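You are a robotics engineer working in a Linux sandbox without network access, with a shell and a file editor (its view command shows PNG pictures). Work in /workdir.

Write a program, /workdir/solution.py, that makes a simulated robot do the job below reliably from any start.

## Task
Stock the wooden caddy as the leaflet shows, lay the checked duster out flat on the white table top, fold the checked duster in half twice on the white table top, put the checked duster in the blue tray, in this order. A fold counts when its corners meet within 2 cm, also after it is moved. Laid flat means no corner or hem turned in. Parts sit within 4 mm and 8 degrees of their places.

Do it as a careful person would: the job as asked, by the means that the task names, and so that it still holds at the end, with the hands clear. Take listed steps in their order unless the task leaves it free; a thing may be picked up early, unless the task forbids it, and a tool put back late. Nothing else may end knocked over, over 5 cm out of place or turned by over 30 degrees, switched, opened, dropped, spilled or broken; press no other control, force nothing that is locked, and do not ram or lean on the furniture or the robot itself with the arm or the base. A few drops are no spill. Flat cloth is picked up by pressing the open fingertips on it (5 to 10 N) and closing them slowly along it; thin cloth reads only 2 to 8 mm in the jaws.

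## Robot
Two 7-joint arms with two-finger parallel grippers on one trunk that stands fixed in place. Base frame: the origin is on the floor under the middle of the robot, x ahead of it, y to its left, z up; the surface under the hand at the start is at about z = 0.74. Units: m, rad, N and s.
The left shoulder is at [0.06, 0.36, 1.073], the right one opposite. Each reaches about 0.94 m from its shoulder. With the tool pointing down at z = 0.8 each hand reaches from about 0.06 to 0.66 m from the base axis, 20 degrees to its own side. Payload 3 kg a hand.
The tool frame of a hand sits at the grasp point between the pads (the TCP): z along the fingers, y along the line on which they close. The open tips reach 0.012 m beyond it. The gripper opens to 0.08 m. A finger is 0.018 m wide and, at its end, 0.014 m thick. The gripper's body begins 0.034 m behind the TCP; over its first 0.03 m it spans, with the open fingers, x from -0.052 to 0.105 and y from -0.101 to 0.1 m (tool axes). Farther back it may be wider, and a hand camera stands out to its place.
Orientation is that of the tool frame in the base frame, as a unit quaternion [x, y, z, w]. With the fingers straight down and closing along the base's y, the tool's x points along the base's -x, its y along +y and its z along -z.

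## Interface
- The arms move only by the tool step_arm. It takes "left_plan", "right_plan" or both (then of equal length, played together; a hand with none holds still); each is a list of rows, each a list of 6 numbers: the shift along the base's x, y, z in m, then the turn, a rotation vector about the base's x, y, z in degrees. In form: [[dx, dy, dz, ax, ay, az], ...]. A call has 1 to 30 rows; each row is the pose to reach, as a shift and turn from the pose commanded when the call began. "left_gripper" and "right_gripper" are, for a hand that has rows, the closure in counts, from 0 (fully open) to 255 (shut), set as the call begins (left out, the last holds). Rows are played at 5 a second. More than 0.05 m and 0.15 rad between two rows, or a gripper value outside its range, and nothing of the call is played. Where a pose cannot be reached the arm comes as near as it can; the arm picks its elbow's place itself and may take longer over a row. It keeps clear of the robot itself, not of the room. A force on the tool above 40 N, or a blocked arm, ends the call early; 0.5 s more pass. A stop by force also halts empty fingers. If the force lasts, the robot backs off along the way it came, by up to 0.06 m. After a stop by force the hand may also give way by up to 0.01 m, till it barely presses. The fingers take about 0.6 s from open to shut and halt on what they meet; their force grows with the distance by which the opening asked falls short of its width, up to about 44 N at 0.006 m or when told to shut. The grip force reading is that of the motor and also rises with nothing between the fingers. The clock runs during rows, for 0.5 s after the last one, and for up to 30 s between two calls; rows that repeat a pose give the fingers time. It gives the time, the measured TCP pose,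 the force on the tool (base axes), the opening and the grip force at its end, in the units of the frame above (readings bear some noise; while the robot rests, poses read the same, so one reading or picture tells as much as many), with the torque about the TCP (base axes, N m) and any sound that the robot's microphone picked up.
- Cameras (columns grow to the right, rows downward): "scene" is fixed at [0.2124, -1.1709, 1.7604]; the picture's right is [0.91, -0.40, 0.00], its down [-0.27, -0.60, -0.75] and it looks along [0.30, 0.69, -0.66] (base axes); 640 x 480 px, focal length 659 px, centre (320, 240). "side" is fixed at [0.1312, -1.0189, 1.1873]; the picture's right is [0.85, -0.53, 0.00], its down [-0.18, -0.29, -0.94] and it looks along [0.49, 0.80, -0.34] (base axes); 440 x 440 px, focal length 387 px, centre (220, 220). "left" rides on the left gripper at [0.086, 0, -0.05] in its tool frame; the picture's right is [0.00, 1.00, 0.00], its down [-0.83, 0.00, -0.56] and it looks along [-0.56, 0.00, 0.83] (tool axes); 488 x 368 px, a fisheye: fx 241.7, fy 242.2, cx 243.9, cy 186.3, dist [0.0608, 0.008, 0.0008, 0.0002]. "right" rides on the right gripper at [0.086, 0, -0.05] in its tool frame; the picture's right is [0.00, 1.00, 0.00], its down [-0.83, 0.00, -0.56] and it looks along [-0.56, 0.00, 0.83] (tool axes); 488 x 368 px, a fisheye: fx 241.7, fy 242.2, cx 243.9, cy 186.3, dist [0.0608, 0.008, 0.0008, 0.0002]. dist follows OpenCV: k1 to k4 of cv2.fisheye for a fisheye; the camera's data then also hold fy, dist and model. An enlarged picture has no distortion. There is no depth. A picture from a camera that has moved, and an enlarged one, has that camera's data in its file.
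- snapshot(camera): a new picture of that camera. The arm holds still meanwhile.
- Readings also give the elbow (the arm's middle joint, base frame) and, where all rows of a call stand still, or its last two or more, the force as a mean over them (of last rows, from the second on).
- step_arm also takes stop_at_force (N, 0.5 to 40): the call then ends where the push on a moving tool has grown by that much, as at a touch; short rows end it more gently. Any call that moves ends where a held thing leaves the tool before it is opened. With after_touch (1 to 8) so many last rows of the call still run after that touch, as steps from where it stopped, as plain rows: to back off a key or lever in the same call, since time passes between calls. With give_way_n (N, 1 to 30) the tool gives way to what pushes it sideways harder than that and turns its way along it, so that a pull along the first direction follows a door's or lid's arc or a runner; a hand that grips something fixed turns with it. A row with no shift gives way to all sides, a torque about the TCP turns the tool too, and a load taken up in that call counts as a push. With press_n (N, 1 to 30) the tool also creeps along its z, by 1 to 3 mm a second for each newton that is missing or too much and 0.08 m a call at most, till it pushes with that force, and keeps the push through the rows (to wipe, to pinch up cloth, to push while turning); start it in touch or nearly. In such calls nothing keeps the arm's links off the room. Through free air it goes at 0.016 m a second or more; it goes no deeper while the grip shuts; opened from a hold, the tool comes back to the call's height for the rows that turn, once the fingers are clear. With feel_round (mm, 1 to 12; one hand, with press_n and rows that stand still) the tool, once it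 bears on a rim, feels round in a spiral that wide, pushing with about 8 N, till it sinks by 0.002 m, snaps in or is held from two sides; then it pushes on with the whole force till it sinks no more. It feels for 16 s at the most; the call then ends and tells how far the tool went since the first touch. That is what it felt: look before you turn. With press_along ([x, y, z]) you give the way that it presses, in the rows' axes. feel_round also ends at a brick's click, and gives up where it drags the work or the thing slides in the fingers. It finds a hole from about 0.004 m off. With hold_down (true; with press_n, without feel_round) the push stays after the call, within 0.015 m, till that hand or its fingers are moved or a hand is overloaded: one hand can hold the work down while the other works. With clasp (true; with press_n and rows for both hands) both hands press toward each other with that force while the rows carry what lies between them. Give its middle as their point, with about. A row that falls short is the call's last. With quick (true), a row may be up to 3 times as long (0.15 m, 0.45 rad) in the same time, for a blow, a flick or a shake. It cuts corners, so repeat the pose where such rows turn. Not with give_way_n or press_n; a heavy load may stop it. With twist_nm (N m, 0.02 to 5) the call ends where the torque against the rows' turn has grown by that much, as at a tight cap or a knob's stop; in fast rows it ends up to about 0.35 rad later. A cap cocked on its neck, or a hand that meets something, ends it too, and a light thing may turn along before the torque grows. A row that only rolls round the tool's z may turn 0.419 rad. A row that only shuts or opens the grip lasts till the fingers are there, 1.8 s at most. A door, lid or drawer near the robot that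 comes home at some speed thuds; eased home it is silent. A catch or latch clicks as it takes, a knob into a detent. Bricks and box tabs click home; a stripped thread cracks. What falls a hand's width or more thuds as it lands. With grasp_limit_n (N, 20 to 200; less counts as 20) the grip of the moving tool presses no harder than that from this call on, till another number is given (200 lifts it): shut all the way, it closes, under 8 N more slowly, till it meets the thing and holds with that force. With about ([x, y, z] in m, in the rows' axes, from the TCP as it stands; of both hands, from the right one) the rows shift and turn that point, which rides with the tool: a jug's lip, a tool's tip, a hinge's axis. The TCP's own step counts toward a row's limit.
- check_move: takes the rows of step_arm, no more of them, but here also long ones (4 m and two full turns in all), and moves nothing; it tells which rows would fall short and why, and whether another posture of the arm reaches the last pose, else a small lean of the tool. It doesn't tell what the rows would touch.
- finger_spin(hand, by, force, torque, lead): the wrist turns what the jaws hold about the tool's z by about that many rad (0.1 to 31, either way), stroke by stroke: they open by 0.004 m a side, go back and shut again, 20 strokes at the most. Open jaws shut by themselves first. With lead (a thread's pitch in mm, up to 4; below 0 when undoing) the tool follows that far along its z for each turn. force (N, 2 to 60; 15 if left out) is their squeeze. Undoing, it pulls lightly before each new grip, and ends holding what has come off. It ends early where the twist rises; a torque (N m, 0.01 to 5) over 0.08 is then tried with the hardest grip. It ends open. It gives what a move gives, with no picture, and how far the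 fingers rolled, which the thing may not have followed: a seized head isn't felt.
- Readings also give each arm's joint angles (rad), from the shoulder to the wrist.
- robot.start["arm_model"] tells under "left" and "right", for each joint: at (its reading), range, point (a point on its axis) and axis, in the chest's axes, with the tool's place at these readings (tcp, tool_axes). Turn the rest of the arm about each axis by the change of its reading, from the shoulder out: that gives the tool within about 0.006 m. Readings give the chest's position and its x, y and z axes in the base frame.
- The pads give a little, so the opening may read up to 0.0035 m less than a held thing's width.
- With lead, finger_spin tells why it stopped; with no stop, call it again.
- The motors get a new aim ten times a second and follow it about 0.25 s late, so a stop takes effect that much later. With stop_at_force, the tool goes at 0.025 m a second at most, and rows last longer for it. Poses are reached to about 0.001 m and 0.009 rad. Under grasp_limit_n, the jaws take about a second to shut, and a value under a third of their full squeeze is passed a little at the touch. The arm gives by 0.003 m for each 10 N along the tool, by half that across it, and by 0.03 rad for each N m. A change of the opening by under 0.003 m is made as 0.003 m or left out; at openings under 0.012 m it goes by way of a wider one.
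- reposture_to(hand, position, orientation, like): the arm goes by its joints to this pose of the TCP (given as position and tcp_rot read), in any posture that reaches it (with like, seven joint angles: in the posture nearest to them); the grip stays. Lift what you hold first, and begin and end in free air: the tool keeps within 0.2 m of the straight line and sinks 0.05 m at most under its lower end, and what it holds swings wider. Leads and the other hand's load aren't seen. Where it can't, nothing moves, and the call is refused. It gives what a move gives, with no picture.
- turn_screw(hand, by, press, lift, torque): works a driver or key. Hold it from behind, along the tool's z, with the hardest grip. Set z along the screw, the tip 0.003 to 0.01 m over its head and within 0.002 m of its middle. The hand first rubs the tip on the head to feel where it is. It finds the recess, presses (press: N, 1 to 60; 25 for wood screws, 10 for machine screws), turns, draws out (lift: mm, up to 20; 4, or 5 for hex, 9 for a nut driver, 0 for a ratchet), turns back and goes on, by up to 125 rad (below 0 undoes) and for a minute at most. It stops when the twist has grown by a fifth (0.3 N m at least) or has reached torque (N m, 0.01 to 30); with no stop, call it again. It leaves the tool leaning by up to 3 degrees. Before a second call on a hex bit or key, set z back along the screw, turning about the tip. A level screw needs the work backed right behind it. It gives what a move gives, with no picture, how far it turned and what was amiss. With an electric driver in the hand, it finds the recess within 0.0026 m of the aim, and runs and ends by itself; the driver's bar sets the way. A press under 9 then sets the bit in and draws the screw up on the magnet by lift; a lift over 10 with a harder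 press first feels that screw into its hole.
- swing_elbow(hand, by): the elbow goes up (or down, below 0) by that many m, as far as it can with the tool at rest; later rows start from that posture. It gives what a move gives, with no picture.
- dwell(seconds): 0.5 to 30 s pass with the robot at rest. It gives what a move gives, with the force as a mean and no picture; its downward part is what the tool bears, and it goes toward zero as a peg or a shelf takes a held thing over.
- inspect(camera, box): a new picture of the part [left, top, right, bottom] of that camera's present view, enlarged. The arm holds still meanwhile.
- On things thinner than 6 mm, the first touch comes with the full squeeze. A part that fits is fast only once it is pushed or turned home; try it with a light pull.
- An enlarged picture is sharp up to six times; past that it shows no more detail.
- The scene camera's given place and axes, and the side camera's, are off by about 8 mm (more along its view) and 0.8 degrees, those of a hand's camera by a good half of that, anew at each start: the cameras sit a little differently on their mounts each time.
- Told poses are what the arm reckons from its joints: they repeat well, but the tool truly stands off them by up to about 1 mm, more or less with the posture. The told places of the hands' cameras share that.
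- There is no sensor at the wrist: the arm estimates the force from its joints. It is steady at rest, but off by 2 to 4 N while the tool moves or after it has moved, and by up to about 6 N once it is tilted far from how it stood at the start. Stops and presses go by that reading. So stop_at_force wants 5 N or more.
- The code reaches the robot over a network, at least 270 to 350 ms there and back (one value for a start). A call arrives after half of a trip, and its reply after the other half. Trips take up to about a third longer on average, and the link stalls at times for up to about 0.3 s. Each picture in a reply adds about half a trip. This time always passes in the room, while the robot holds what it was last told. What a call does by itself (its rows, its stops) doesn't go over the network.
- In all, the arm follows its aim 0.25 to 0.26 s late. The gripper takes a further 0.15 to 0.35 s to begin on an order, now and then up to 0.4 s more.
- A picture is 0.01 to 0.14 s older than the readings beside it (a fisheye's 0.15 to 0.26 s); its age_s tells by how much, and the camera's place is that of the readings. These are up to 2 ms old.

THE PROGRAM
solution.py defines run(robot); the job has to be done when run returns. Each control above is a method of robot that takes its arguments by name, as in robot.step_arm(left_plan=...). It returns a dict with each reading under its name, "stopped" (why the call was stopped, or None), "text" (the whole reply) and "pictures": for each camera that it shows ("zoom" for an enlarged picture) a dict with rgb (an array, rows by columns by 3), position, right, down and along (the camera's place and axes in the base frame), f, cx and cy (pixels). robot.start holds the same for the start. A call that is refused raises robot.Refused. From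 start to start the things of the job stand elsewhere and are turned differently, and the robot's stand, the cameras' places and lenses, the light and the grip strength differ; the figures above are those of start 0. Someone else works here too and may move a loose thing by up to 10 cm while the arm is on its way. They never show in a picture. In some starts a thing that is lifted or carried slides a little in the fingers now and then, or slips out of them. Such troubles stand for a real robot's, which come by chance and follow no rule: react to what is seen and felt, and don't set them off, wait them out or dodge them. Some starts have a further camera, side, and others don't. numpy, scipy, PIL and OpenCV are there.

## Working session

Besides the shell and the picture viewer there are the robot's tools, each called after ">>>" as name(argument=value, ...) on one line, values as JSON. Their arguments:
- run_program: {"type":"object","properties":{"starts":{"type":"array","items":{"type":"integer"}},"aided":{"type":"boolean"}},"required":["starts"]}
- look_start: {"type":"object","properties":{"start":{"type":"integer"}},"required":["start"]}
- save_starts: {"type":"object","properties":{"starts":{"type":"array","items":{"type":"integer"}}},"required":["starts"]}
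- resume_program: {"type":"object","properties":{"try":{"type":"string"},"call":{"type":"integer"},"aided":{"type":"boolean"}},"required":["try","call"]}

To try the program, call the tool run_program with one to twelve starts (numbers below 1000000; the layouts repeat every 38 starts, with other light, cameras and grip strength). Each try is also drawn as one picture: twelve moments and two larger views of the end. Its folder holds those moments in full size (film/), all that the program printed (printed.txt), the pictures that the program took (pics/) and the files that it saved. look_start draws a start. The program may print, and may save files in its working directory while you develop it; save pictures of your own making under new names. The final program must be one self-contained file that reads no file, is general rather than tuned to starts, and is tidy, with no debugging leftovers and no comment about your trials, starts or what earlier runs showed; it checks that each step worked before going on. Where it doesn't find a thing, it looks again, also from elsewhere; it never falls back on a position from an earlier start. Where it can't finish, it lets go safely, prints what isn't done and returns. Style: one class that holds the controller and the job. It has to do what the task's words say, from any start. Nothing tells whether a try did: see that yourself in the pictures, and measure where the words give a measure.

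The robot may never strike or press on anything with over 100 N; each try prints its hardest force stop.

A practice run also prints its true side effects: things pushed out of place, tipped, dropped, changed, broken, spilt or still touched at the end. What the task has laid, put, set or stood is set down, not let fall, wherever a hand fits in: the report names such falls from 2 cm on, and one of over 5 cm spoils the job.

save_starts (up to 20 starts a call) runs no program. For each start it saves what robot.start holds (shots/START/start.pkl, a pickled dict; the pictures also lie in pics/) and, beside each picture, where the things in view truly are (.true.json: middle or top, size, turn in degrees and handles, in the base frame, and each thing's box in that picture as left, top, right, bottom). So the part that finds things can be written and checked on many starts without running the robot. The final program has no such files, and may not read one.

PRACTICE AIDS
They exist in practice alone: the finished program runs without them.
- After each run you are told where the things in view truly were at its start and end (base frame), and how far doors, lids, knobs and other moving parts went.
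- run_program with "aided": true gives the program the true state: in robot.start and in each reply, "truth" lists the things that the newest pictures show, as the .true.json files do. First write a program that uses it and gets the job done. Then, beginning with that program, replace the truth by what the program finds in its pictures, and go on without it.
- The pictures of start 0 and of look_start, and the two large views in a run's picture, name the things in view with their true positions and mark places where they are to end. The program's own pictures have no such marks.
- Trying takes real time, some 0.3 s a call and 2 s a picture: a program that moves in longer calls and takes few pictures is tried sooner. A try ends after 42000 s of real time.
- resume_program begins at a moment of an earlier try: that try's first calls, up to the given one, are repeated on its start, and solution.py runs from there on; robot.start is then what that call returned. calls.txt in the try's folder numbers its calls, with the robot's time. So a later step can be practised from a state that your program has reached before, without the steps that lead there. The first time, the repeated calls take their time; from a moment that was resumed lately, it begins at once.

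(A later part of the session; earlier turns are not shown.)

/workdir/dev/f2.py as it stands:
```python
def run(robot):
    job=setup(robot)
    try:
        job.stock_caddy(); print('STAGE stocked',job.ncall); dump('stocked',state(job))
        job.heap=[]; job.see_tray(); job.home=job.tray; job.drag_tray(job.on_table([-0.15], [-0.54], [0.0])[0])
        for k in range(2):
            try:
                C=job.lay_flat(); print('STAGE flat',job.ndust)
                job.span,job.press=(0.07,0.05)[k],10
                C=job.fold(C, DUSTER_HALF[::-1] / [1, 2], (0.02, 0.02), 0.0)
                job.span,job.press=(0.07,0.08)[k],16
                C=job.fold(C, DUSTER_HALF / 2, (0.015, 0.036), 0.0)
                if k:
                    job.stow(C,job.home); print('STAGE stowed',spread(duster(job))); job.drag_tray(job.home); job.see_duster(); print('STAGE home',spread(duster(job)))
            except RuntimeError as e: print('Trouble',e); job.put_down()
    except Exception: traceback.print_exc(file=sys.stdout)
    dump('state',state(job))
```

View /workdir/view/a.png

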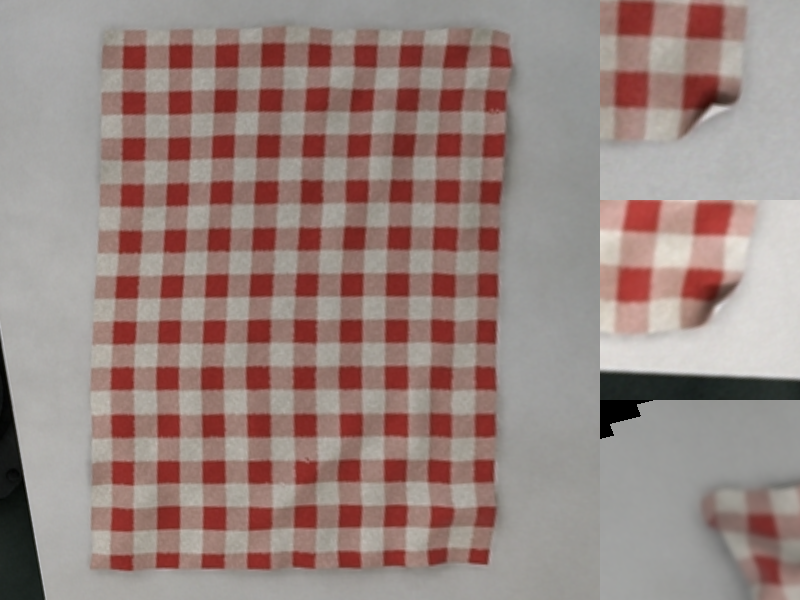

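```bash
cd /workdir && ls && wc -l src/*.py dev/hook.py dev/f2.py tools/* && cat src/a_head.py src/b_geometry.py
```

```text
dev
pics
runs
shots
solution.py
src
start0
tools
view
    73 src/a_head.py
   482 src/b_geometry.py
   320 src/c_control.py
   247 src/d_see.py
   260 src/e_parts.py
   266 src/f_stock.py
    54 src/g_look.py
   176 src/h_cloth.py
   152 src/i_flat.py
   120 src/j_fold.py
    38 src/k_run.py
   103 dev/hook.py
    17 dev/f2.py
     1 tools/brief.sh
     2 tools/build.sh
     5 tools/close.sh
     5 tools/dry.py
    14 tools/dust.py
    13 tools/hist.py
     2 tools/last.sh
    18 tools/layouts.py
    68 tools/lib.py
    19 tools/mont.py
    14 tools/outl.py
     5 tools/pz.py
    16 tools/seq.py
     9 tools/show.py
     9 tools/sq.py
    13 tools/states.py
     5 tools/sub.py
    14 tools/truth.py
     2 tools/use.sh
     4 tools/zm.py
  2546 total
"""Stock the caddy, lay the duster flat, fold it twice and put it in the tray.

Lengths are in metres and angles in radians, in the base frame unless said
otherwise. A pose is a 4 x 4 matrix; a place on the table is (x, y, yaw).
"""
import itertools
from collections import namedtuple
from contextlib import suppress

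import cv2
import numpy as np
from scipy import ndimage
from scipy.optimize import least_squares
from scipy.spatial.transform import Rotation

HANDS = ("left", "right")
OTHER = {"left": "right", "right": "left"}
SIDE = {"left": 1.0, "right": -1.0}
FULL_OPEN = 0.08
CAMERA_SEAT = np.array([0.086, 0.0, -0.05])
STAND_HALF = np.array([0.165, 0.51])
COLUMN_RADIUS = 0.1

TABLE_Z = 0.74
TABLE_HALF = np.array([0.352, 0.685])
WALL_GAP = 0.0
TRAY_HALF = np.array([0.145, 0.1175])
TRAY_HEIGHT = 0.035
TRAY_FLOOR = 0.004
LEAFLET_HALF_WIDTH = 0.21
LEAFLET_HEIGHT = 0.265
LEAFLET_SETBACK = 0.096
LEAFLET_DEPTH = 0.193

HUES = {"red": 2, "amber": 32, "yellow": 49, "green": 141, "blue": 221}
BOARD_HALF = np.array([0.066, 0.126])
BOARD_Z = TABLE_Z + 0.018
PEG_RADIUS, PEG_Z, DISC_RADIUS = 0.005, TABLE_Z + 0.07, 0.026
HOLE_RADIUS, HOLE_Z, DOT_RADIUS, DOT_X = 0.0173, TABLE_Z + 0.006, 0.0063, -0.056
POST_RADIUS, POST_Z, POST_XY = 0.014, TABLE_Z + 0.08, (-0.031, -0.088)
CARRY_Z = POST_Z + 0.02
JAW_PLAY = 0.011
SPINS = np.radians(np.arange(0, 360, 10))

DUSTER_HALF = np.array([0.207, 0.157])
CHECK = 0.0375
HEAP_Z = TABLE_Z + 0.07
PINCH_Z = TABLE_Z + 0.014
THINNEST = 0.0012
TIP_SPAN, FOLD_SPAN, STACK_SPAN = 0.046, 0.07, 0.076
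OVERHANG = 0.065
LONGEST_HANG = 0.5
DRAG = 0.06
EDGE_GAP = 0.025
HOVER = 0.08
GIVE = 0.00055

# A round part: its radius, the radius of its bore, its height, its outer rims as (radius, height),
# how high over its foot it is gripped, and the height at which it enters its seat.
Shape = namedtuple("Shape", "name radius bore height rims grip mouth")
SPOOL = Shape("spool", 0.022, 0.0058, 0.044, ((0.022, 0.0), (0.022, 0.044)), 0.033, PEG_Z)
POT = Shape("pot", 0.018, 0.0, 0.048, ((0.016, 0.002), (0.018, 0.039), (0.018, 0.048)), 0.041, BOARD_Z)
ROLL = Shape("tape roll", 0.027, 0.017, 0.019, ((0.027, 0.0), (0.027, 0.019)), 0.02, POST_Z)

# A part: where its foot is and which way its axis points. The leaflet's steps give that in the caddy's frame.
Part = namedtuple("Part", "colour shape spot axis", defaults=[(0.0, 0.0, 1.0)])
STOCK = (Part("green", SPOOL, (0.036, -0.093, BOARD_Z)), Part("yellow", SPOOL, (0.036, -0.031, BOARD_Z)),
         Part("red", SPOOL, (0.036, 0.031, BOARD_Z)), Part("white", SPOOL, (0.036, 0.093, BOARD_Z)),
         Part("yellow", POT, (-0.028, -0.019, HOLE_Z)), Part("red", POT, (-0.028, 0.037, HOLE_Z)),
         Part("blue", POT, (-0.028, 0.093, HOLE_Z)),
         *(Part("amber", ROLL, (*POST_XY, BOARD_Z + below * ROLL.height)) for below in range(3)))


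def unit(vector):
    """The vector (or each vector of an array) scaled to length one."""
    vector = np.asarray(vector, float)
    return vector / np.maximum(np.linalg.norm(vector, axis=-1, keepdims=True), 1e-12)


def length(vector):
    """The length of a vector, or of each vector of an array."""
    return np.linalg.norm(vector, axis=-1)


def heading(angle):
    """The level unit vector of a yaw angle."""
    return np.stack([np.cos(angle), np.sin(angle)], -1)


def bearing(vector):
    """The yaw angle of a level vector."""
    vector = np.asarray(vector)
    return np.arctan2(vector[..., 1], vector[..., 0])


def leftward(vector):
    """A level vector turned by a quarter turn to the left."""
    return np.stack([-vector[..., 1], vector[..., 0]], -1)


def wrap(angle):
    """The angle brought into -pi to pi."""
    return (angle + np.pi) % (2 * np.pi) - np.pi


def at_height(xy, z):
    """Level points with a height added."""
    xy = np.asarray(xy, float)[..., :2]
    return np.concatenate([xy, np.broadcast_to(z, xy.shape[:-1])[..., None]], -1)


def to_base(place, points):
    """Points given in the frame of a place (or of many places), in the base frame."""
    place, points = np.asarray(place, float), np.asarray(points, float)
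    ahead = heading(place[..., 2])
    xy = place[..., :2] + points[..., :1] * ahead + points[..., 1:2] * leftward(ahead)
    return xy if points.shape[-1] == 2 else at_height(xy, points[..., 2])


def to_local(place, points):
    """Level points of the base frame, in the frame of a place."""
    place = np.asarray(place, float)
    offset, ahead = np.asarray(points)[..., :2] - place[..., :2], heading(place[..., 2])
    return np.stack([(offset * ahead).sum(-1), (offset * leftward(ahead)).sum(-1)], -1)


def within(place, half, points):
    """Which points lie over the rectangle of these half sides at a place."""
    return (np.abs(to_local(place, points)) < half).all(-1)


def rigid(rotation, position):
    """The pose with this rotation matrix and position."""
    result = np.eye(4)
    result[:3, :3], result[:3, 3] = rotation, position
    return result


def upright(position, yaw=0.0):
    """The pose at a position that is only turned about the vertical."""
    return rigid(Rotation.from_rotvec([0.0, 0.0, yaw]).as_matrix(), position)


def transform(frame, points):
    """Points carried along by a pose."""
    return np.asarray(points) @ frame[:3, :3].T + frame[:3, 3]


def tool_pose(position, yaw=0.0, lean=(0.0, 0.0)):
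    """A hand with its fingers down, its camera facing yaw and its jaws closing across that.

    lean is a level vector: the fingers point that way, tilted by its length.
    """
    tilt = Rotation.from_rotvec([lean[1], -lean[0], 0.0]) * Rotation.from_rotvec([0.0, 0.0, yaw])
    return rigid(tilt.as_matrix() @ np.diag([-1.0, 1.0, -1.0]), position)


def camera_pose(eye, yaw, lean):
    """The tool pose, turned as in tool_pose, that has the hand's camera at eye."""
    pose = tool_pose(eye, yaw, lean)
    return rigid(pose[:3, :3], transform(pose, -CAMERA_SEAT))


def shifted(pose, up=0.0, level=(0.0, 0.0)):
    """The pose moved upward and along a level vector."""
    return rigid(pose[:3, :3], pose[:3, 3] + [level[0], level[1], up])


def turn_between(first, second):
    """The rotation vectors that take the first poses' axes to the second's."""
    change = second[..., :3, :3] @ np.swapaxes(first[..., :3, :3], -1, -2)
    return Rotation.from_matrix(change.reshape(-1, 3, 3)).as_rotvec().reshape(change.shape[:-1])


def subdivide(paths, step, swing):
    """Paths (per hand: alternatives x waypoints) cut into short moves that keep in step."""
    pieces = {hand: [path[:, :1]] for hand, path in paths.items()}
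    for k in range(1, next(iter(paths.values())).shape[1]):
        legs = {hand: (path[:, k, :3, 3] - path[:, k - 1, :3, 3], turn_between(path[:, k - 1], path[:, k]))
                for hand, path in paths.items()}
        count = 1 + int(max(max(length(shift).max() / step, length(turn).max() / swing)
                            for shift, turn in legs.values()))
        for hand, (shift, turn) in legs.items():
            for share in np.arange(1, count + 1) / count:
                poses = paths[hand][:, k - 1].copy()
                poses[:, :3, :3] = Rotation.from_rotvec(share * turn).as_matrix() @ poses[:, :3, :3]
                poses[:, :3, 3] += share * shift
                pieces[hand].append(poses[:, None])
    return {hand: np.concatenate(poses, 1) for hand, poses in pieces.items()}


def block(place, half, top, radius=0.0):
    """An obstacle: a box with rounded upright edges that stands on the floor."""
    return np.array([*place, *half, radius, top], float)


def side_gap(obstacle, points):
    """The level distance of points from an obstacle, below zero inside it."""
    beyond = np.abs(to_local(obstacle[:3], points)) - obstacle[3:5]
    return length(np.maximum(beyond, 0)) + np.minimum(beyond.max(-1), 0) - obstacle[5]


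def gap(obstacles, points):
    """The distance of points from the nearest obstacle, below zero inside one."""
    least = np.full(points.shape[:-1], 1.0)
    for obstacle in obstacles:
        near = points[..., 2] < obstacle[6] + 0.12
        aside, above = side_gap(obstacle, points[near]), points[near][:, 2] - obstacle[6]
        distance = np.hypot(np.maximum(aside, 0), np.maximum(above, 0)) + np.minimum(np.maximum(aside, above), 0)
        least[near] = np.minimum(least[near], distance)
    return least


def rectangle(half):
    """The corners of a rectangle about the origin, anticlockwise."""
    return np.array([[1, 1], [-1, 1], [-1, -1], [1, -1]]) * np.asarray(half, float)


def along_sides(corners, count=24):
    """Points spread over the sides of a polygon: the first of each side, then the second, and so on."""
    return np.concatenate(np.linspace(corners, np.roll(corners, -1, 0), count))


def grid(*axes):
    """All combinations of the values on the axes, one a row."""
    return np.stack(np.meshgrid(*axes, indexing="ij"), -1).reshape(-1, len(axes))


def project(view, points):
    """The pixels at which a view shows points."""
    local = (np.asarray(points) - view["frame"][:3, 3]) @ view["frame"][:3, :3]
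    if view["dist"] is None:
        scale = 1 / np.maximum(local[..., 2], 1e-4)
    else:
        radius = np.maximum(np.hypot(local[..., 0], local[..., 1]), 1e-9)
        angle = np.arctan2(radius, local[..., 2])
        scale = angle * np.polyval([*view["dist"][::-1], 1.0], angle ** 2) / radius
    return view["centre"] + view["focal"] * local[..., :2] * scale[..., None]


def sight_lines(view, pixels):
    """The directions in which a view's pixels look."""
    flat = (np.asarray(pixels, float) - view["centre"]) / view["focal"]
    if view["dist"] is None:
        local = unit(at_height(flat, 1.0))
    else:
        angles = np.linspace(0, 1.6, 800)
        angle = np.interp(length(flat), angles * np.polyval([*view["dist"][::-1], 1.0], angles ** 2), angles)
        local = at_height(unit(flat) * np.sin(angle)[..., None], np.cos(angle))
    return local @ view["frame"][:3, :3].T


def ground(view):
    """Where the sight line of each pixel of a view meets the plane of the table."""
    rows, columns = view["image"].shape[:2]
    lines = sight_lines(view, np.stack(np.meshgrid(np.arange(columns), np.arange(rows)), -1))
    eye = view["frame"][:3, 3]
    return eye + lines * (TABLE_Z - eye[2]) / np.minimum(lines[..., 2:], -0.01)


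def sample(view, points, image=None):
    """What a view (or an image made of it) shows at points; NaN where they are hidden."""
    image = view["image"] if image is None else image
    pixels = project(view, points).astype(np.float32)
    count = pixels.size // 2
    rows = np.resize(pixels, (count // 1024 + 1, 1024, 2))
    values = cv2.remap(image, rows, None, cv2.INTER_LINEAR, borderValue=(np.nan,) * 4)
    return values.reshape(-1, *image.shape[2:])[:count].reshape(*pixels.shape[:-1], *image.shape[2:])


def level_grid(centre, reach, step, z):
    """A square raster of points about a centre; columns run along x and rows along y."""
    ticks = np.arange(-round(reach / step), round(reach / step) + 1) * step
    return at_height(np.stack(np.meshgrid(ticks, ticks), -1) + np.asarray(centre)[:2], z)


def lightness(image):
    """High on the table and on most things on it, low on the green walls and the dark floor."""
    red, green, blue = np.moveaxis(np.log(image + 8), -1, 0)
    return np.maximum(red, blue) - 5 * np.clip(np.minimum(green - red, 3 * (green - blue)), 0, 0.2)


def blueness(image):
    """High on what is blue."""
    return 2 * np.clip(np.log((image[..., 2] + 8) / (image[..., :2].max(-1) + 8)), 0, 0.5)


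def tint(image, colour):
    """From 0 to 1: how clearly each pixel has a colour. White stands for any light grey."""
    hue, saturation, value = np.moveaxis(cv2.cvtColor(np.nan_to_num(image), cv2.COLOR_RGB2HSV), -1, 0)
    if colour == "white":
        share = np.clip((0.25 - saturation) / 0.1, 0, 1) * np.clip((value - 70) / 40, 0, 1)
    else:
        least = 0.25 if colour == "amber" else 0.35
        off = np.abs((hue - HUES[colour] + 180) % 360 - 180)
        share = np.clip((saturation - least) / 0.15, 0, 1) * np.clip((11 - off) / 4, 0, 1) * (value > 25)
    return np.where(np.isfinite(image[..., 0]), share, np.nan).astype(np.float32)


def redness(image):
    """High on what is red or pink, as three in four of the duster's checks are; about zero on the table."""
    red, green, blue = np.moveaxis(np.log(image + 8), -1, 0)
    return red - green - np.abs(green - blue)


def reddish(image):
    """From 0 to 1: how clearly each pixel is red or pink, as three in four of the duster's checks are."""
    red, green, blue = np.moveaxis(np.log(image + 8), -1, 0)
    return np.clip((red - green - 1.5 * np.abs(green - blue) - 0.05) / 0.08, 0, 1)


def disc(radius):
    """A round brush of a radius in pixels."""
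    return cv2.getStructuringElement(cv2.MORPH_ELLIPSE, (2 * radius + 1,) * 2)


def largest_patch(mask, reach):
    """The rows and columns of the border of a mask's largest patch, gaps of a reach (in pixels) closed."""
    borders, _ = cv2.findContours(cv2.morphologyEx(mask, cv2.MORPH_CLOSE, disc(reach)), cv2.RETR_EXTERNAL,
                                  cv2.CHAIN_APPROX_NONE)
    return tuple(max(borders, key=cv2.contourArea, default=np.zeros((0, 1, 2), int))[::-1, 0, ::-1].T)


def evenly(loop, step):
    """Points a step apart along a closed line, slightly smoothed."""
    loop = ndimage.gaussian_filter1d(loop, 1.5, axis=0, mode="wrap")
    loop = np.vstack([loop, loop[:1]])
    run = np.r_[0.0, np.cumsum(length(np.diff(loop, axis=0)))]
    return np.transpose([np.interp(np.arange(0, run[-1], step), run, axis) for axis in loop.T])


def hull_line(outline):
    """The outline with its bays bridged."""
    hull = outline[cv2.convexHull(np.float32(outline), returnPoints=False)[:, 0]]
    return np.vstack([np.linspace(start, end, 1 + int(length(end - start) / 0.002), endpoint=False)
                      for start, end in zip(hull, np.roll(hull, -1, 0))])


def line_through(points):
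    """The middle of points and the way, from the first toward the last, of the line that fits them best."""
    way = np.linalg.svd(points - points.mean(0), full_matrices=False)[2][0]
    return points.mean(0), way * np.sign(way @ (points[-1] - points[0]))


def crossing(first, second):
    """Where two level lines, each a point and a way, meet."""
    return first[0] + first[1] * np.linalg.lstsq(np.c_[first[1], -second[1]], second[0] - first[0], rcond=None)[0][0]


def tips_of(outline):
    """The tips of an outline, as rows of x, y, the yaw that each points to and its angle.

    A tip with square sides is taken to be where they meet, for a cream check there is not in the outline.
    """
    ahead, behind = (unit(np.roll(outline, -reach, 0) - outline) for reach in (25, -25))
    angles, tips = (bearing(behind) - bearing(ahead)) % (2 * np.pi), []
    for k in np.flatnonzero((angles == ndimage.minimum_filter1d(angles, 51, mode="wrap")) & (angles < 2.35)):
        sides = [line_through(outline[(k + way * np.arange(9, 42)) % len(outline)]) for way in (1, -1)]
        corner, cosine = crossing(*sides), sides[0][1] @ sides[1][1]
        if abs(cosine) < 0.4 and length(corner - outline[k]) < 0.02:
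            tips.append([*corner, bearing(-sides[0][1] - sides[1][1]), np.arccos(cosine)])
        else:
            tips.append([*outline[k], bearing(-ahead[k] - behind[k]), angles[k]])
    return np.reshape(tips, (-1, 4))


def tip_pinch(tip, other, by_hem):
    """Where a tip of cloth is pinched to pull it away from another spot: x, y, the yaw of the pull, the hand's turn.

    by_hem has a square corner pinched along its hem, if that runs to the spot; else a tip is pinched across itself.
    """
    off = wrap(bearing(tip[:2] - other[:2]) - tip[2])
    if by_hem and abs(tip[3] - np.pi / 2) < 0.3 and 0.45 < abs(off) < 1.3:
        pull = tip[2] + np.sign(off) * tip[3] / 2
        return np.array([*to_base([*tip[:2], pull], [-0.046, 0.018 * np.sign(off)]), pull, np.pi / 2])
    return np.array([*to_base(tip[:3], [-0.046, 0.0]), tip[2], 0.0])


def sheet_fit(outline, half):
    """The place at which a rectangle of these half sides covers an outline and runs along most of it."""
    def rate(places, step):
        beyond = (np.abs(to_local(places[:, None], outline[::4])) - half).max(-1) / (step + 0.004)
        return np.exp(-beyond ** 2) - (beyond > 1)

    offsets = np.linspace(-0.05, 0.05, 11)
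    places = grid(offsets, offsets, np.arange(0, np.pi, 0.05)) + [*(outline.min(0) + outline.max(0)) / 2, 0]
    return best_place(rate, places, 0.01, 0.001, length(half))[0]


def corners_of(outline, half):
    """The corners, anticlockwise, at which the four sides of a sheet meet; its first side spans half[0] twice."""
    outline = hull_line(outline)
    local = to_local(sheet_fit(outline, half), outline)
    local = (local - local.min(0)) / np.ptp(local, axis=0) - 0.5
    sides = [line_through(outline[(local @ way > 0) & (np.abs(local @ leftward(way)) < 0.8 * (local @ way))])
             for way in heading(np.arange(4) * np.pi / 2)]
    return np.array([crossing(sides[k], sides[k - 3]) for k in range(4)])


def shortfall(outline, corners):
    """From points along the sides of a polygon, its very corners apart, the ways to an outline."""
    ways = outline - along_sides(corners, 30)[4:-4, None]
    return ways[np.arange(len(ways)), length(ways).argmin(1)]


def lies_flat(outline, bow):
    """Whether an outline has the duster's whole size, all four corners and hems that are straight within bow."""
    corners = corners_of(outline, DUSTER_HALF)
    excess = length(corners - np.roll(corners, -1, 0)) - np.tile(2 * DUSTER_HALF, 2)
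    print("  lies", np.round(np.r_[excess, length(shortfall(outline, corners)).max(), length(shortfall(hull_line(outline), corners)).max()] * 1000))
    return (np.abs(excess).max() < 0.016 and length(shortfall(outline, corners)).max() < bow + 0.008
            and length(shortfall(hull_line(outline), corners)).max() < bow)


def middle_thread(view, corners):
    """The ends of the thread that halves a sheet's first side: it has as many checks to either side of it."""
    sheet = np.linspace(np.linspace(*corners[:2], 201), np.linspace(*corners[:1:-1], 201), 100)
    stripes = np.nan_to_num(sample(view, at_height(sheet, TABLE_Z + 0.004), redness(view["image"])))
    stripes -= stripes.mean(1, keepdims=True)
    beats = np.exp(-2j * np.pi * np.outer(np.arange(5, 20, 0.05), np.linspace(0, 1, 201)))
    waves = stripes * beats[np.abs(stripes @ beats.T).sum(0).argmax()]
    waves = ndimage.gaussian_filter1d(waves, 5 / length(corners[0] - corners[1]), axis=1, mode="constant")
    hems = np.exp(1j * np.angle(waves[10:-10, [0, -1]].sum(0))).sum()
    return np.array([sheet[row, 100] - CHECK * np.angle(waves[rows, 100].sum() / hems) / (2 * np.pi) * unit(corners[1] - corners[0])
                     for row, rows in ((0, slice(3, 15)), (-1, slice(-15, -3)))])


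def tracks_of(grip, rows):
    """Each hand's rows of x, y, yaw and z, as a grip (each hand's place in it) goes along rows."""
    return {hand: np.c_[to_base(rows[:, :3], place[:2]), rows[:, 2] + place[2], rows[:, 3]]
            for hand, place in grip.items()}


def ring_mean(image, inner, outer):
    """At each pixel, the mean of an image between two radii (in pixels)."""
    distance = length(level_grid((0, 0), outer + 1, 1, 0))
    ring = np.clip(np.minimum(outer - distance, distance - inner) + 0.5, 0, 1)
    return cv2.filter2D(image, -1, ring / ring.sum())


def circle(centre, radius, count=40):
    """Points on a level circle."""
    return np.asarray(centre) + at_height(radius * heading(np.linspace(0, 2 * np.pi, count, endpoint=False)), 0.0)


def rim(centre, radius, count=40):
    """Short strokes (pairs of points) along a level circle."""
    points = circle(centre, radius, count)
    return np.stack([points, points + 0.01 * at_height(leftward(points - centre), 0.0)], 1)


def pose_of(part):
    """The pose of a part (or of many), with z along its axis and y level."""
    axis = unit(part.axis)
    across = at_height(leftward(heading(bearing(axis))), 0.0)
    pose = np.tile(np.eye(4), (*axis.shape[:-1], 1, 1))
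    pose[..., :3, :] = np.stack([np.cross(across, axis), across, axis, part.spot], -1)
    return pose


def middle_of(part):
    """The middle of a part."""
    return part.spot + unit(part.axis) * part.shape.height / 2


def flipped(part):
    """A part turned end over end."""
    return part._replace(spot=2 * middle_of(part) - part.spot, axis=-unit(part.axis))


def stands(part):
    """Whether a part stands upright on the table."""
    return part.axis[2] > 0.99 and part.spot[2] < TABLE_Z + 0.002


def hull_of(part, margin=0.003):
    """Points that span a part (or each of many)."""
    points = np.vstack([circle([0, 0, up + np.sign(up - 0.01) * margin], radius + margin, 24)
                        for radius, up in part.shape.rims])
    pose = pose_of(part)
    return points @ np.swapaxes(pose[..., :3, :3], -1, -2) + pose[..., None, :3, 3]


def block_of(part):
    """A part as an obstacle."""
    rise, level, (_, radius, _, height, *_) = abs(part.axis[2]), length(part.axis[:2]), part.shape
    return block([*middle_of(part)[:2], bearing(part.axis)], (level * height / 2, (1 - rise) * radius),
                 middle_of(part)[2] + rise * height / 2 + level * radius, rise * radius)


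def hull_of_block(obstacle, margin=0.003):
    """Points that span what stands of an obstacle above the table."""
    rounded = circle([0, 0, 0], obstacle[5] + margin, 12)[:, :2]
    outline = to_base(obstacle[:3], np.concatenate(along_sides(rectangle(obstacle[3:5]), 6)[:, None] + rounded))
    return np.vstack([at_height(outline, TABLE_Z), at_height(outline, obstacle[6] + margin)])


def covered(view, hulls):
    """The pixels of a view that convex bodies, each given by points, take up."""
    mask = np.zeros(view["image"].shape[:2], np.uint8)
    for points in hulls:
        pixels = np.clip(np.round(project(view, points)), -5000, 5000).astype(np.int32)
        cv2.fillConvexPoly(mask, cv2.convexHull(pixels), 1)
    return mask > 0


def best_place(rate, places, step, finest, size):
    """Search from places, about step apart, for the one that rate(places, step) likes best.

    rate gives a row of marks for each place. Gives the place and its marks.
    """
    while True:
        marks = rate(places, step)
        order = np.argsort(-marks.sum(1))
        if step < finest:
            return places[order[0]], marks[order[0]]
        step /= 1.6
        nearby = grid(*[np.linspace(-step, step, 4)] * 3) / [1, 1, size]
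        places = (places[order[:16], None] + nearby).reshape(-1, 3)


def fit_edges(view, strokes, pose, freedom, reaches=(6, 4, 2.5, 2)):
    """Move a body till its edges, given as strokes in its own frame, lie on those of a view.

    freedom tells how far it may shift along and turn about its own axes; reaches are in pixels.
    Gives its pose and the share of the strokes in sight that lie on an edge.
    """
    image, free = view["image"] - 0.55 * view["image"].mean(-1, keepdims=True), np.flatnonzero(freedom)

    def posed(amounts):
        change = np.zeros(6)
        change[free] = amounts * np.asarray(freedom)[free]
        return pose @ rigid(Rotation.from_rotvec(change[3:]).as_matrix(), change[:3])

    def misses(amounts, points, edges, normals):
        return np.r_[((project(view, transform(posed(amounts), points)) - edges) * normals).sum(1), 0.3 * amounts]

    amounts = np.zeros(len(free))
    for reach in reaches:
        pixels, ticks = project(view, transform(posed(amounts), strokes)), np.arange(-reach, reach + 0.1, 0.25)
        normals = unit(leftward(pixels[:, 1] - pixels[:, 0]))
        ahead, behind = (cv2.remap(image, np.float32(pixels[:, :1] + (ticks + way)[:, None] * normals[:, None]),
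                                   None, cv2.INTER_LINEAR, borderValue=(np.nan,) * 4) for way in (1.0, -1.0))
        steps = length(ahead - behind)
        seen, steps = np.isfinite(steps).all(1), np.nan_to_num(steps)
        peaks = ticks[steps.argmax(1)]
        weights = np.maximum(steps - 0.7 * steps.max(1, keepdims=True), 0) * (np.abs(ticks - peaks[:, None]) < 1.6)
        edges = pixels[:, 0] + (weights @ ticks / (weights.sum(1) + 1e-9))[:, None] * normals
        clear = seen & (steps.max(1) > 3.5) & (np.abs(peaks) < reach)
        best = least_squares(misses, amounts, args=(strokes[clear, 0], edges[clear], normals[clear]),
                             loss="cauchy", f_scale=reach / 8, max_nfev=20)
        amounts = best.x
    return posed(amounts), (np.abs(best.fun[:clear.sum()]) < 0.7).sum() / max(seen.sum(), 0.3 * len(strokes))
```

```bash
cd /workdir && cat src/c_control.py
```

```text
class Job:
    """The controller of the two arms, and the job that it does.

    A step that cannot go on raises RuntimeError; its caller tries again or gives up.
    """

    def __init__(self, robot):
        self.robot = robot
        self.readings = dict(robot.start)
        self.arms = {hand: self.arm_model(hand) for hand in HANDS}
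        self.aim = {hand: self.pose(hand) for hand in HANDS}
        self.mount = {hand: np.eye(4) for hand in HANDS}
        self.rest, self.gains, self.saved = {}, {}, {}
        self.table = self.tray = self.leaflet = self.caddy = self.duster = self.duster_view = None
        self.loose, self.seated, self.heap = [], [], []
        self.load = {hand: np.empty((0, 4)) for hand in HANDS}

    # ------------------------------------------------------------ readings and moves

    def pose(self, hand):
        """The measured pose of a hand."""
        return rigid(Rotation.from_quat(self.readings[hand + "_tcp_rot"]).as_matrix(),
                     self.readings[hand + "_position"])

    def joints(self, hand):
        """The measured joint angles of an arm."""
        return np.array(self.readings[hand + "_joint angles"], float)

    def opening(self, hand):
        """The measured gap between a hand's pads."""
        return float(self.readings[hand + "_gripper_width"])

    def order(self, control, **arguments):
        """Call one of the robot's controls and keep its readings."""
        try:
            reply = getattr(self.robot, control)(**arguments)
        except self.robot.Refused as refusal:
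            raise RuntimeError(f"{control} was refused: {refusal}") from refusal
        self.readings.update(reply)
        return reply

    def move(self, paths, step=0.04, settle=0, opening=None, **options):
        """Take hands along straight lines through their waypoints, in step.

        Returns whether a touch ended the move. Without options that ask for
        touch, a stop or a missed goal raises RuntimeError.
        """
        rows = subdivide({hand: np.array([[self.aim[hand], *path, *path[-1:] * settle]])
                          for hand, path in paths.items()}, step, 0.14)
        for first in range(1, next(iter(rows.values())).shape[1], 30):
            arguments = dict(options)
            for hand in paths:
                poses, start = rows[hand][0, first:first + 30], self.aim[hand]
                arguments[hand + "_plan"] = np.hstack([poses[:, :3, 3] - start[:3, 3],
                                                       np.degrees(turn_between(start, poses))]).tolist()
                if opening is not None:
                    arguments[hand + "_gripper"] = int(round(255 * (1 - opening / FULL_OPEN)))
            reply = self.order("step_arm", **arguments)
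            short = "out of reach" in reply["text"]
            for hand in paths:
                strayed = reply["stopped"] or short or "press_n" in options
                self.aim[hand] = self.pose(hand) if strayed else rows[hand][0, first:first + 30][-1]
            if short or (reply["stopped"] and not {"stop_at_force", "press_n"} & set(options)):
                raise RuntimeError(reply["stopped"] or "a pose was out of reach")
            if reply["stopped"]:
                return True
        return False

    def set_jaws(self, hands, opening, **options):
        """Open or shut the jaws of hands that stay where they are."""
        self.move({hand: [self.aim[hand]] for hand in hands}, opening=opening, **options)

    def route(self, hand, postures, goal):
        """The room on, and the stations of, an arm's best way to the joint angles goal from the arms' postures."""
        start, other = postures[hand], postures[OTHER[hand]]
        if np.abs(goal - start).max() < 0.02:
            return 1.0, []
        ends = np.array([start, goal])
        routes = [[]]
        for rise in (0.07, 0.16):
            raised = np.array([shifted(pose, rise) for pose in self.flange(hand, ends)])
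            above = self.solve(hand, ends, raised, 8)[0]
            routes += [[above[0]], [above[1]], [above[0], above[1]]]
        if hand in self.rest:
            routes += [[self.rest[hand]], [above[0], self.rest[hand], above[1]]]
        rooms = [self.route_room(hand, [start, *route, goal], other) for route in routes]
        chosen = next(route for route, room in zip(routes, rooms) if room >= min(0.025, max(rooms) - 0.002))
        return max(rooms) - min(0.002, self.route_room(hand, [start, start], other) - 0.002), [*chosen, goal]

    def travel(self, *orders):
        """Take the arms through free air by the first roomy one of orders, each a list of (hand, joint angles)."""
        best, most = None, 0.0
        for order in orders:
            postures, stations, least = {hand: self.joints(hand) for hand in HANDS}, [], 1.0
            for hand, goal in order:
                room, route = self.route(hand, postures, goal)
                postures[hand], least = goal, min(least, room)
                stations += [(hand, posture) for posture in route]
            if least >= most:
                best, most = stations, least + 0.003
            if most > 0.02:
                break
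        if best is None:
            raise RuntimeError("the arms have no free way")
        for hand, posture in best:
            self.reposture(hand, posture)

    def reposture(self, hand, posture):
        """Turn an arm's joints evenly to a posture, in two legs if the tool would swing wide."""
        joints = np.linspace(self.joints(hand), posture, 13)
        poses = self.flange(hand, joints)
        tips = poses[:, :3, 3]
        if (min(tips[[0, -1], 2]) - tips[:, 2].min() > 0.035
                or length(tips - np.linspace(tips[0], tips[-1], 13)).max() > 0.15):
            self.reposture(hand, joints[6])
        reply = self.order("reposture_to", hand=hand, position=tips[-1].tolist(), like=posture.tolist(),
                           orientation=Rotation.from_matrix(poses[-1, :3, :3]).as_quat().tolist())
        self.aim[hand] = self.pose(hand) if reply["stopped"] else poses[-1]
        if reply["stopped"]:
            raise RuntimeError(reply["stopped"])

    def park(self, hand):
        """Draw an arm back to its own side, clear of the work."""
        if hand not in self.rest:
            shoulder, side = self.arms[hand]["points"][0, :2], SIDE[hand]
            choices = [(abs(swing - 0.6) + 4 * reach,
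                        [tool_pose(at_height(shoulder + reach * heading(side * swing), TABLE_Z + 0.3), side * swing)])
                       for swing in np.arange(-0.6, 0.9, 0.15) for reach in (0.33, 0.39)]
            found = self.plan({hand: choices}, margin=0.04)
            if found is None:
                raise RuntimeError(f"the {hand} arm has no place to wait")
            self.rest[hand] = found[hand]["posture"]
        self.travel([(hand, self.rest[hand])])

    # ------------------------------------------------------------ arm model and planning

    def arm_model(self, hand):
        """The joints of an arm in the base frame, and balls that fill its links."""
        told = self.robot.start["arm_model"][hand]
        chest = rigid(np.transpose(self.robot.start["chest axes"]), self.robot.start["chest position"])
        points, axes = transform(chest, told["point"]), unit(np.array(told["axis"]) @ chest[:3, :3].T)
        tool = chest @ rigid(Rotation.from_matrix(np.transpose(told["tool_axes"])).as_matrix(), told["tcp"])
        upper = unit(points[2] - points[1])
        fore = axes[4] * np.sign(axes[4] @ (points[4] - points[3]))
        inward, fingers = -SIDE[hand] * axes[5], tool[:3, 2]
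        hub = tool[:3, 3] + fingers * ((points[5] - tool[:3, 3]) @ fingers)
        balls = [(2, points[1] + along * upper, 0.06) for along in (0.12, 0.22)]
        balls += [(3, points[3] + across * axes[3], 0.057) for across in (-0.06, 0.0, 0.06)]
        balls += [(4, points[4] - back * fore + across * inward, radius) for back, across, radius in (
            (0.29, 0.0, 0.06), (0.22, 0.0, 0.06), (0.17, 0.045, 0.05), (0.12, 0.075, 0.038),
            (0.07, 0.085, 0.038), (0.0, 0.08, 0.052), (0.0, 0.04, 0.05), (0.0, -0.005, 0.05))]
        balls += [(5, hub + along * fingers, 0.047) for along in (-0.035, 0.0, 0.04, 0.075)]
        low, high = np.transpose(told["range"])
        return {"zero": np.array(told["at"]), "low": low + 0.04, "high": high - 0.04, "points": points, "axes": axes,
                "tool": tool, "links": np.array([ball[0] for ball in balls]),
                "balls": np.array([[*ball[1], ball[2]] for ball in balls])}

    @staticmethod
    def gripper_balls(opening):
        """Balls (x, y, z, radius in the tool frame) that fill the gripper; the fingers come first."""
        fingers = [(0.0, side * (opening / 2 + out), z, radius)
                   for out, z, radius in ((0.007, 0.004, 0.0085), (0.008, -0.008, 0.009),
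                                          (0.013, -0.02, 0.01), (0.016, -0.032, 0.012)) for side in (-1, 1)]
        body = [(0.0, y, -0.057, 0.023) for y in np.linspace(-0.081, 0.081, 9)]
        body += [(0.0, y, -0.09, 0.026) for y in np.linspace(-0.078, 0.078, 5)]
        fittings = [(-0.034, 0.0, -0.064, 0.024), (0.089, 0.0, -0.067, 0.021), (0.056, 0.0, -0.087, 0.014),
                    (-0.048, 0.048, -0.135, 0.026), (-0.048, -0.048, -0.135, 0.026)]
        return np.array(fingers + body + fittings)

    def link_frames(self, hand, joints):
        """How each link has moved from the model's posture, for rows of joint angles."""
        arm = self.arms[hand]
        turns = (joints - arm["zero"])[..., None] * arm["axes"]
        frames = np.zeros((len(joints), 7, 4, 4))
        frames[..., :3, :3] = Rotation.from_rotvec(turns.reshape(-1, 3)).as_matrix().reshape(-1, 7, 3, 3)
        frames[..., :3, 3] = arm["points"] - np.einsum("nkij,kj->nki", frames[..., :3, :3], arm["points"])
        frames[..., 3, 3] = 1
        for k in range(1, 7):
            frames[:, k] = frames[:, k - 1] @ frames[:, k]
        return frames

    def flange(self, hand, joints):
        """The tool poses for rows of joint angles."""
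        return self.link_frames(hand, joints)[:, 6] @ self.arms[hand]["tool"]

    def body(self, hand, joints, opening, laden=False):
        """Centres (per row of joint angles) and radii of the balls of gripper, arm and, if laden, what it holds."""
        arm, gripper = self.arms[hand], self.gripper_balls(opening)
        gripper = np.vstack([gripper, self.load[hand]]) if laden else gripper
        centres = np.vstack([transform(arm["tool"], gripper[:, :3]), arm["balls"][:, :3]])
        frames = self.link_frames(hand, joints)[:, np.r_[np.full(len(gripper), 6), arm["links"]], :3]
        return (np.einsum("nkij,kj->nki", frames[..., :3], centres) + frames[..., 3],
                np.r_[gripper[:, 3], arm["balls"][:, 3]])

    def solve(self, hand, joints, goals, rounds):
        """Move rows of joint angles by the least change toward poses; also tells which get there."""
        arm = self.arms[hand]
        for remaining in range(rounds, -1, -1):
            frames = self.link_frames(hand, joints)
            tools = frames[:, 6] @ arm["tool"]
            error = np.hstack([goals[:, :3, 3] - tools[:, :3, 3], 0.3 * turn_between(tools, goals)])
            if remaining == 0 or np.abs(error).max() < 1e-5:
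                break
            axes = np.einsum("nkij,kj->nki", frames[..., :3, :3], arm["axes"])
            points = np.einsum("nkij,kj->nki", frames[..., :3, :3], arm["points"]) + frames[..., :3, 3]
            rates = np.concatenate([np.cross(axes, tools[:, None, :3, 3] - points), 0.3 * axes], 2)
            normal = rates.transpose(0, 2, 1) @ rates + 1e-4 * np.eye(6)
            change = (rates @ np.linalg.solve(normal, error[..., None]))[..., 0]
            change /= np.maximum(np.abs(change).max(1, keepdims=True) / 0.5, 1)
            joints = np.clip(joints + change, arm["low"], arm["high"])
        wrist = frames[:, 4, :3, :3] @ arm["points"][4] + frames[:, 4, :3, 3]
        return joints, (length(error) < 0.001) & (length(wrist - arm["points"][0]) < 0.711)

    def obstacles(self, without=None):
        """All that the arms must keep off but the table top; without is a part to leave out."""
        found = [block([*to_base(self.table, way * (TABLE_HALF + WALL_GAP + 2)), self.table[2]], (2, 2), 3.0)
                 for way in np.eye(2)]
        if self.leaflet is None:
            found.append(block([*to_base(self.table, [0.22, 0]), self.table[2]], (0.12, TABLE_HALF[1]),
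                               TABLE_Z + LEAFLET_HEIGHT))
        for share in np.linspace(0, 1, 8, endpoint=False) if self.leaflet is not None else ():
            front = share * LEAFLET_SETBACK
            found.append(block([*to_base(self.leaflet, [(front + LEAFLET_DEPTH) / 2, 0]), self.leaflet[2]],
                               ((LEAFLET_DEPTH - front) / 2, LEAFLET_HALF_WIDTH),
                               TABLE_Z + (share + 0.125) * LEAFLET_HEIGHT))
        for way in np.vstack([np.eye(2), -np.eye(2)]) if self.tray is not None else ():
            found.append(block([*to_base(self.tray, way * (TRAY_HALF - 0.002)), self.tray[2]],
                               np.where(way, 0.002, TRAY_HALF), TABLE_Z + TRAY_HEIGHT))
        return found + self.caddy_obstacles(without)

    def room(self, centres, radii, obstacles):
        """How far rows of balls keep from obstacles, from the robot's stand and, the fingers apart, from the table."""
        tops = gap([block(self.table, TABLE_HALF, TABLE_Z), block((0, 0, 0), STAND_HALF, TABLE_Z + 0.01)], centres) - radii
        columns = [block([*arm["points"][0, :2], 0], (0, 0), arm["points"][0, 2] - 0.1, COLUMN_RADIUS)
                   for arm in self.arms.values()]
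        return np.minimum((gap([*obstacles, *columns], centres) - radii).min(-1), tops[..., 8:].min(-1))

    @staticmethod
    def room_between(first, second):
        """How far two arms, each given as centres and radii, keep apart beyond what the robot demands."""
        distance = length(first[0][..., :, None, :] - second[0][..., None, :, :])
        return (distance - first[1][:, None] - second[1]).min((-1, -2)) - 0.025

    def route_room(self, hand, postures, other):
        """The least room on an arm's way by the joints through postures, the other arm being in a posture."""
        joints = np.vstack([np.linspace(start, end, 24) for start, end in zip(postures, postures[1:])])
        centres, radii = body = self.body(hand, joints, self.opening(hand), laden=True)
        return min(self.room(*body, self.obstacles()).min(), (centres[..., 2] - radii).min() - TABLE_Z,
                   self.room_between(body, self.body(OTHER[hand], other[None], FULL_OPEN)).min())

    def trace(self, hand, paths, elbows):
        """The joint angles along finely cut paths, and which of the paths the arm can follow."""
        side, first = SIDE[hand], paths[:, 0]
        toward = bearing(first[:, :2, 3] - 0.2 * first[:, :2, 2] - self.arms[hand]["points"][0, :2])
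        roll = side * (bearing(first[:, :2, 1] - leftward(first[:, :2, 0])) - np.pi / 2 - toward)
        middle = (self.arms[hand]["low"][6] + self.arms[hand]["high"][6]) / 2
        joints = np.tile([0.0, 0.4, 0.0, 1.9, 0.0, 0.9, 0.0], (len(paths), 1))
        joints[:, 0], joints[:, 2] = -side * toward - 0.8 * elbows, elbows
        joints[:, 6] = middle + wrap(roll - middle)
        joints, able = self.solve(hand, joints, first, 14)
        course = np.repeat(joints[:, None], paths.shape[1], 1)
        for k in range(1, paths.shape[1]):
            live = np.flatnonzero(able)
            if len(live):
                course[live, k], able[live] = self.solve(hand, course[live, k - 1], paths[live, k], 3)
        return course, able

    def plan(self, choices, opening=FULL_OPEN, margin=0.01, obstacles=None):
        """The cheapest of each hand's (cost, waypoints) choices that the arms can follow together.

        Gives, per hand, the choice's index, path, cost and starting posture, or None.
        """
        obstacles = self.obstacles() if obstacles is None else obstacles
        fine = subdivide({hand: np.array([path for _, path in options]) for hand, options in choices.items()},
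                         0.06, 0.35)
        ranked = {}
        for hand, options in choices.items():
            index, elbows = np.tile(np.arange(len(options)), 3), np.repeat([0.0, -0.7, 0.7], len(options))
            course, able = self.trace(hand, fine[hand][index], elbows)
            if not able.any():
                return None
            course, index, elbows = course[able], index[able], elbows[able]
            centres, radii = self.body(hand, course.reshape(-1, 7), opening)
            centres = centres.reshape(*course.shape[:2], -1, 3)
            room = self.room(centres, radii, obstacles).min(1)
            cost = (np.array([options[i][0] for i in index]) + 0.2 * np.abs(elbows)
                    + 40 * np.maximum(margin + 0.012 - room, 0) + 0.02 * length(course[:, 0] - self.joints(hand)))
            ranked[hand] = [{"index": index[i], "path": options[index[i]][1], "cost": cost[i],
                             "posture": course[i, 0], "body": (centres[i], radii)}
                            for i in np.argsort(cost) if room[i] >= margin][:40]
        for picks in sorted(itertools.product(*ranked.values()), key=lambda ps: sum(p["cost"] for p in ps)):
            bodies = [pick["body"] for pick in picks]
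            idle = OTHER[next(iter(choices))]
            if len(picks) == 1:
                bodies.append(self.body(idle, self.rest.get(idle, self.joints(idle))[None], FULL_OPEN))
            if self.room_between(*[(c[:1], r) for c, r in bodies]).min() > 0.005 \
                    and self.room_between(*bodies).min() > 0.005:
                return dict(zip(choices, picks))
        return None

    @staticmethod
    def cost_of(plan):
        """What a plan costs in all."""
        return sum(way["cost"] for way in plan.values())

    def cheapest(self, plans):
        """The cheapest of plans, of which some may be None."""
        best = min(filter(None, plans), key=self.cost_of, default=None)
        if best is None:
            raise RuntimeError("no hand can get there")
        return best

    def take_up(self, plan):
        """Bring the arms to the start of a plan; an arm that has no part in it waits aside."""
        for hand in HANDS:
            if hand not in plan:
                self.park(hand)
        orders = list(itertools.permutations([(hand, way["posture"]) for hand, way in plan.items()]))
        self.travel(*orders, *([(order[-1][0], self.rest[order[-1][0]]), *order] for order in orders))
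```

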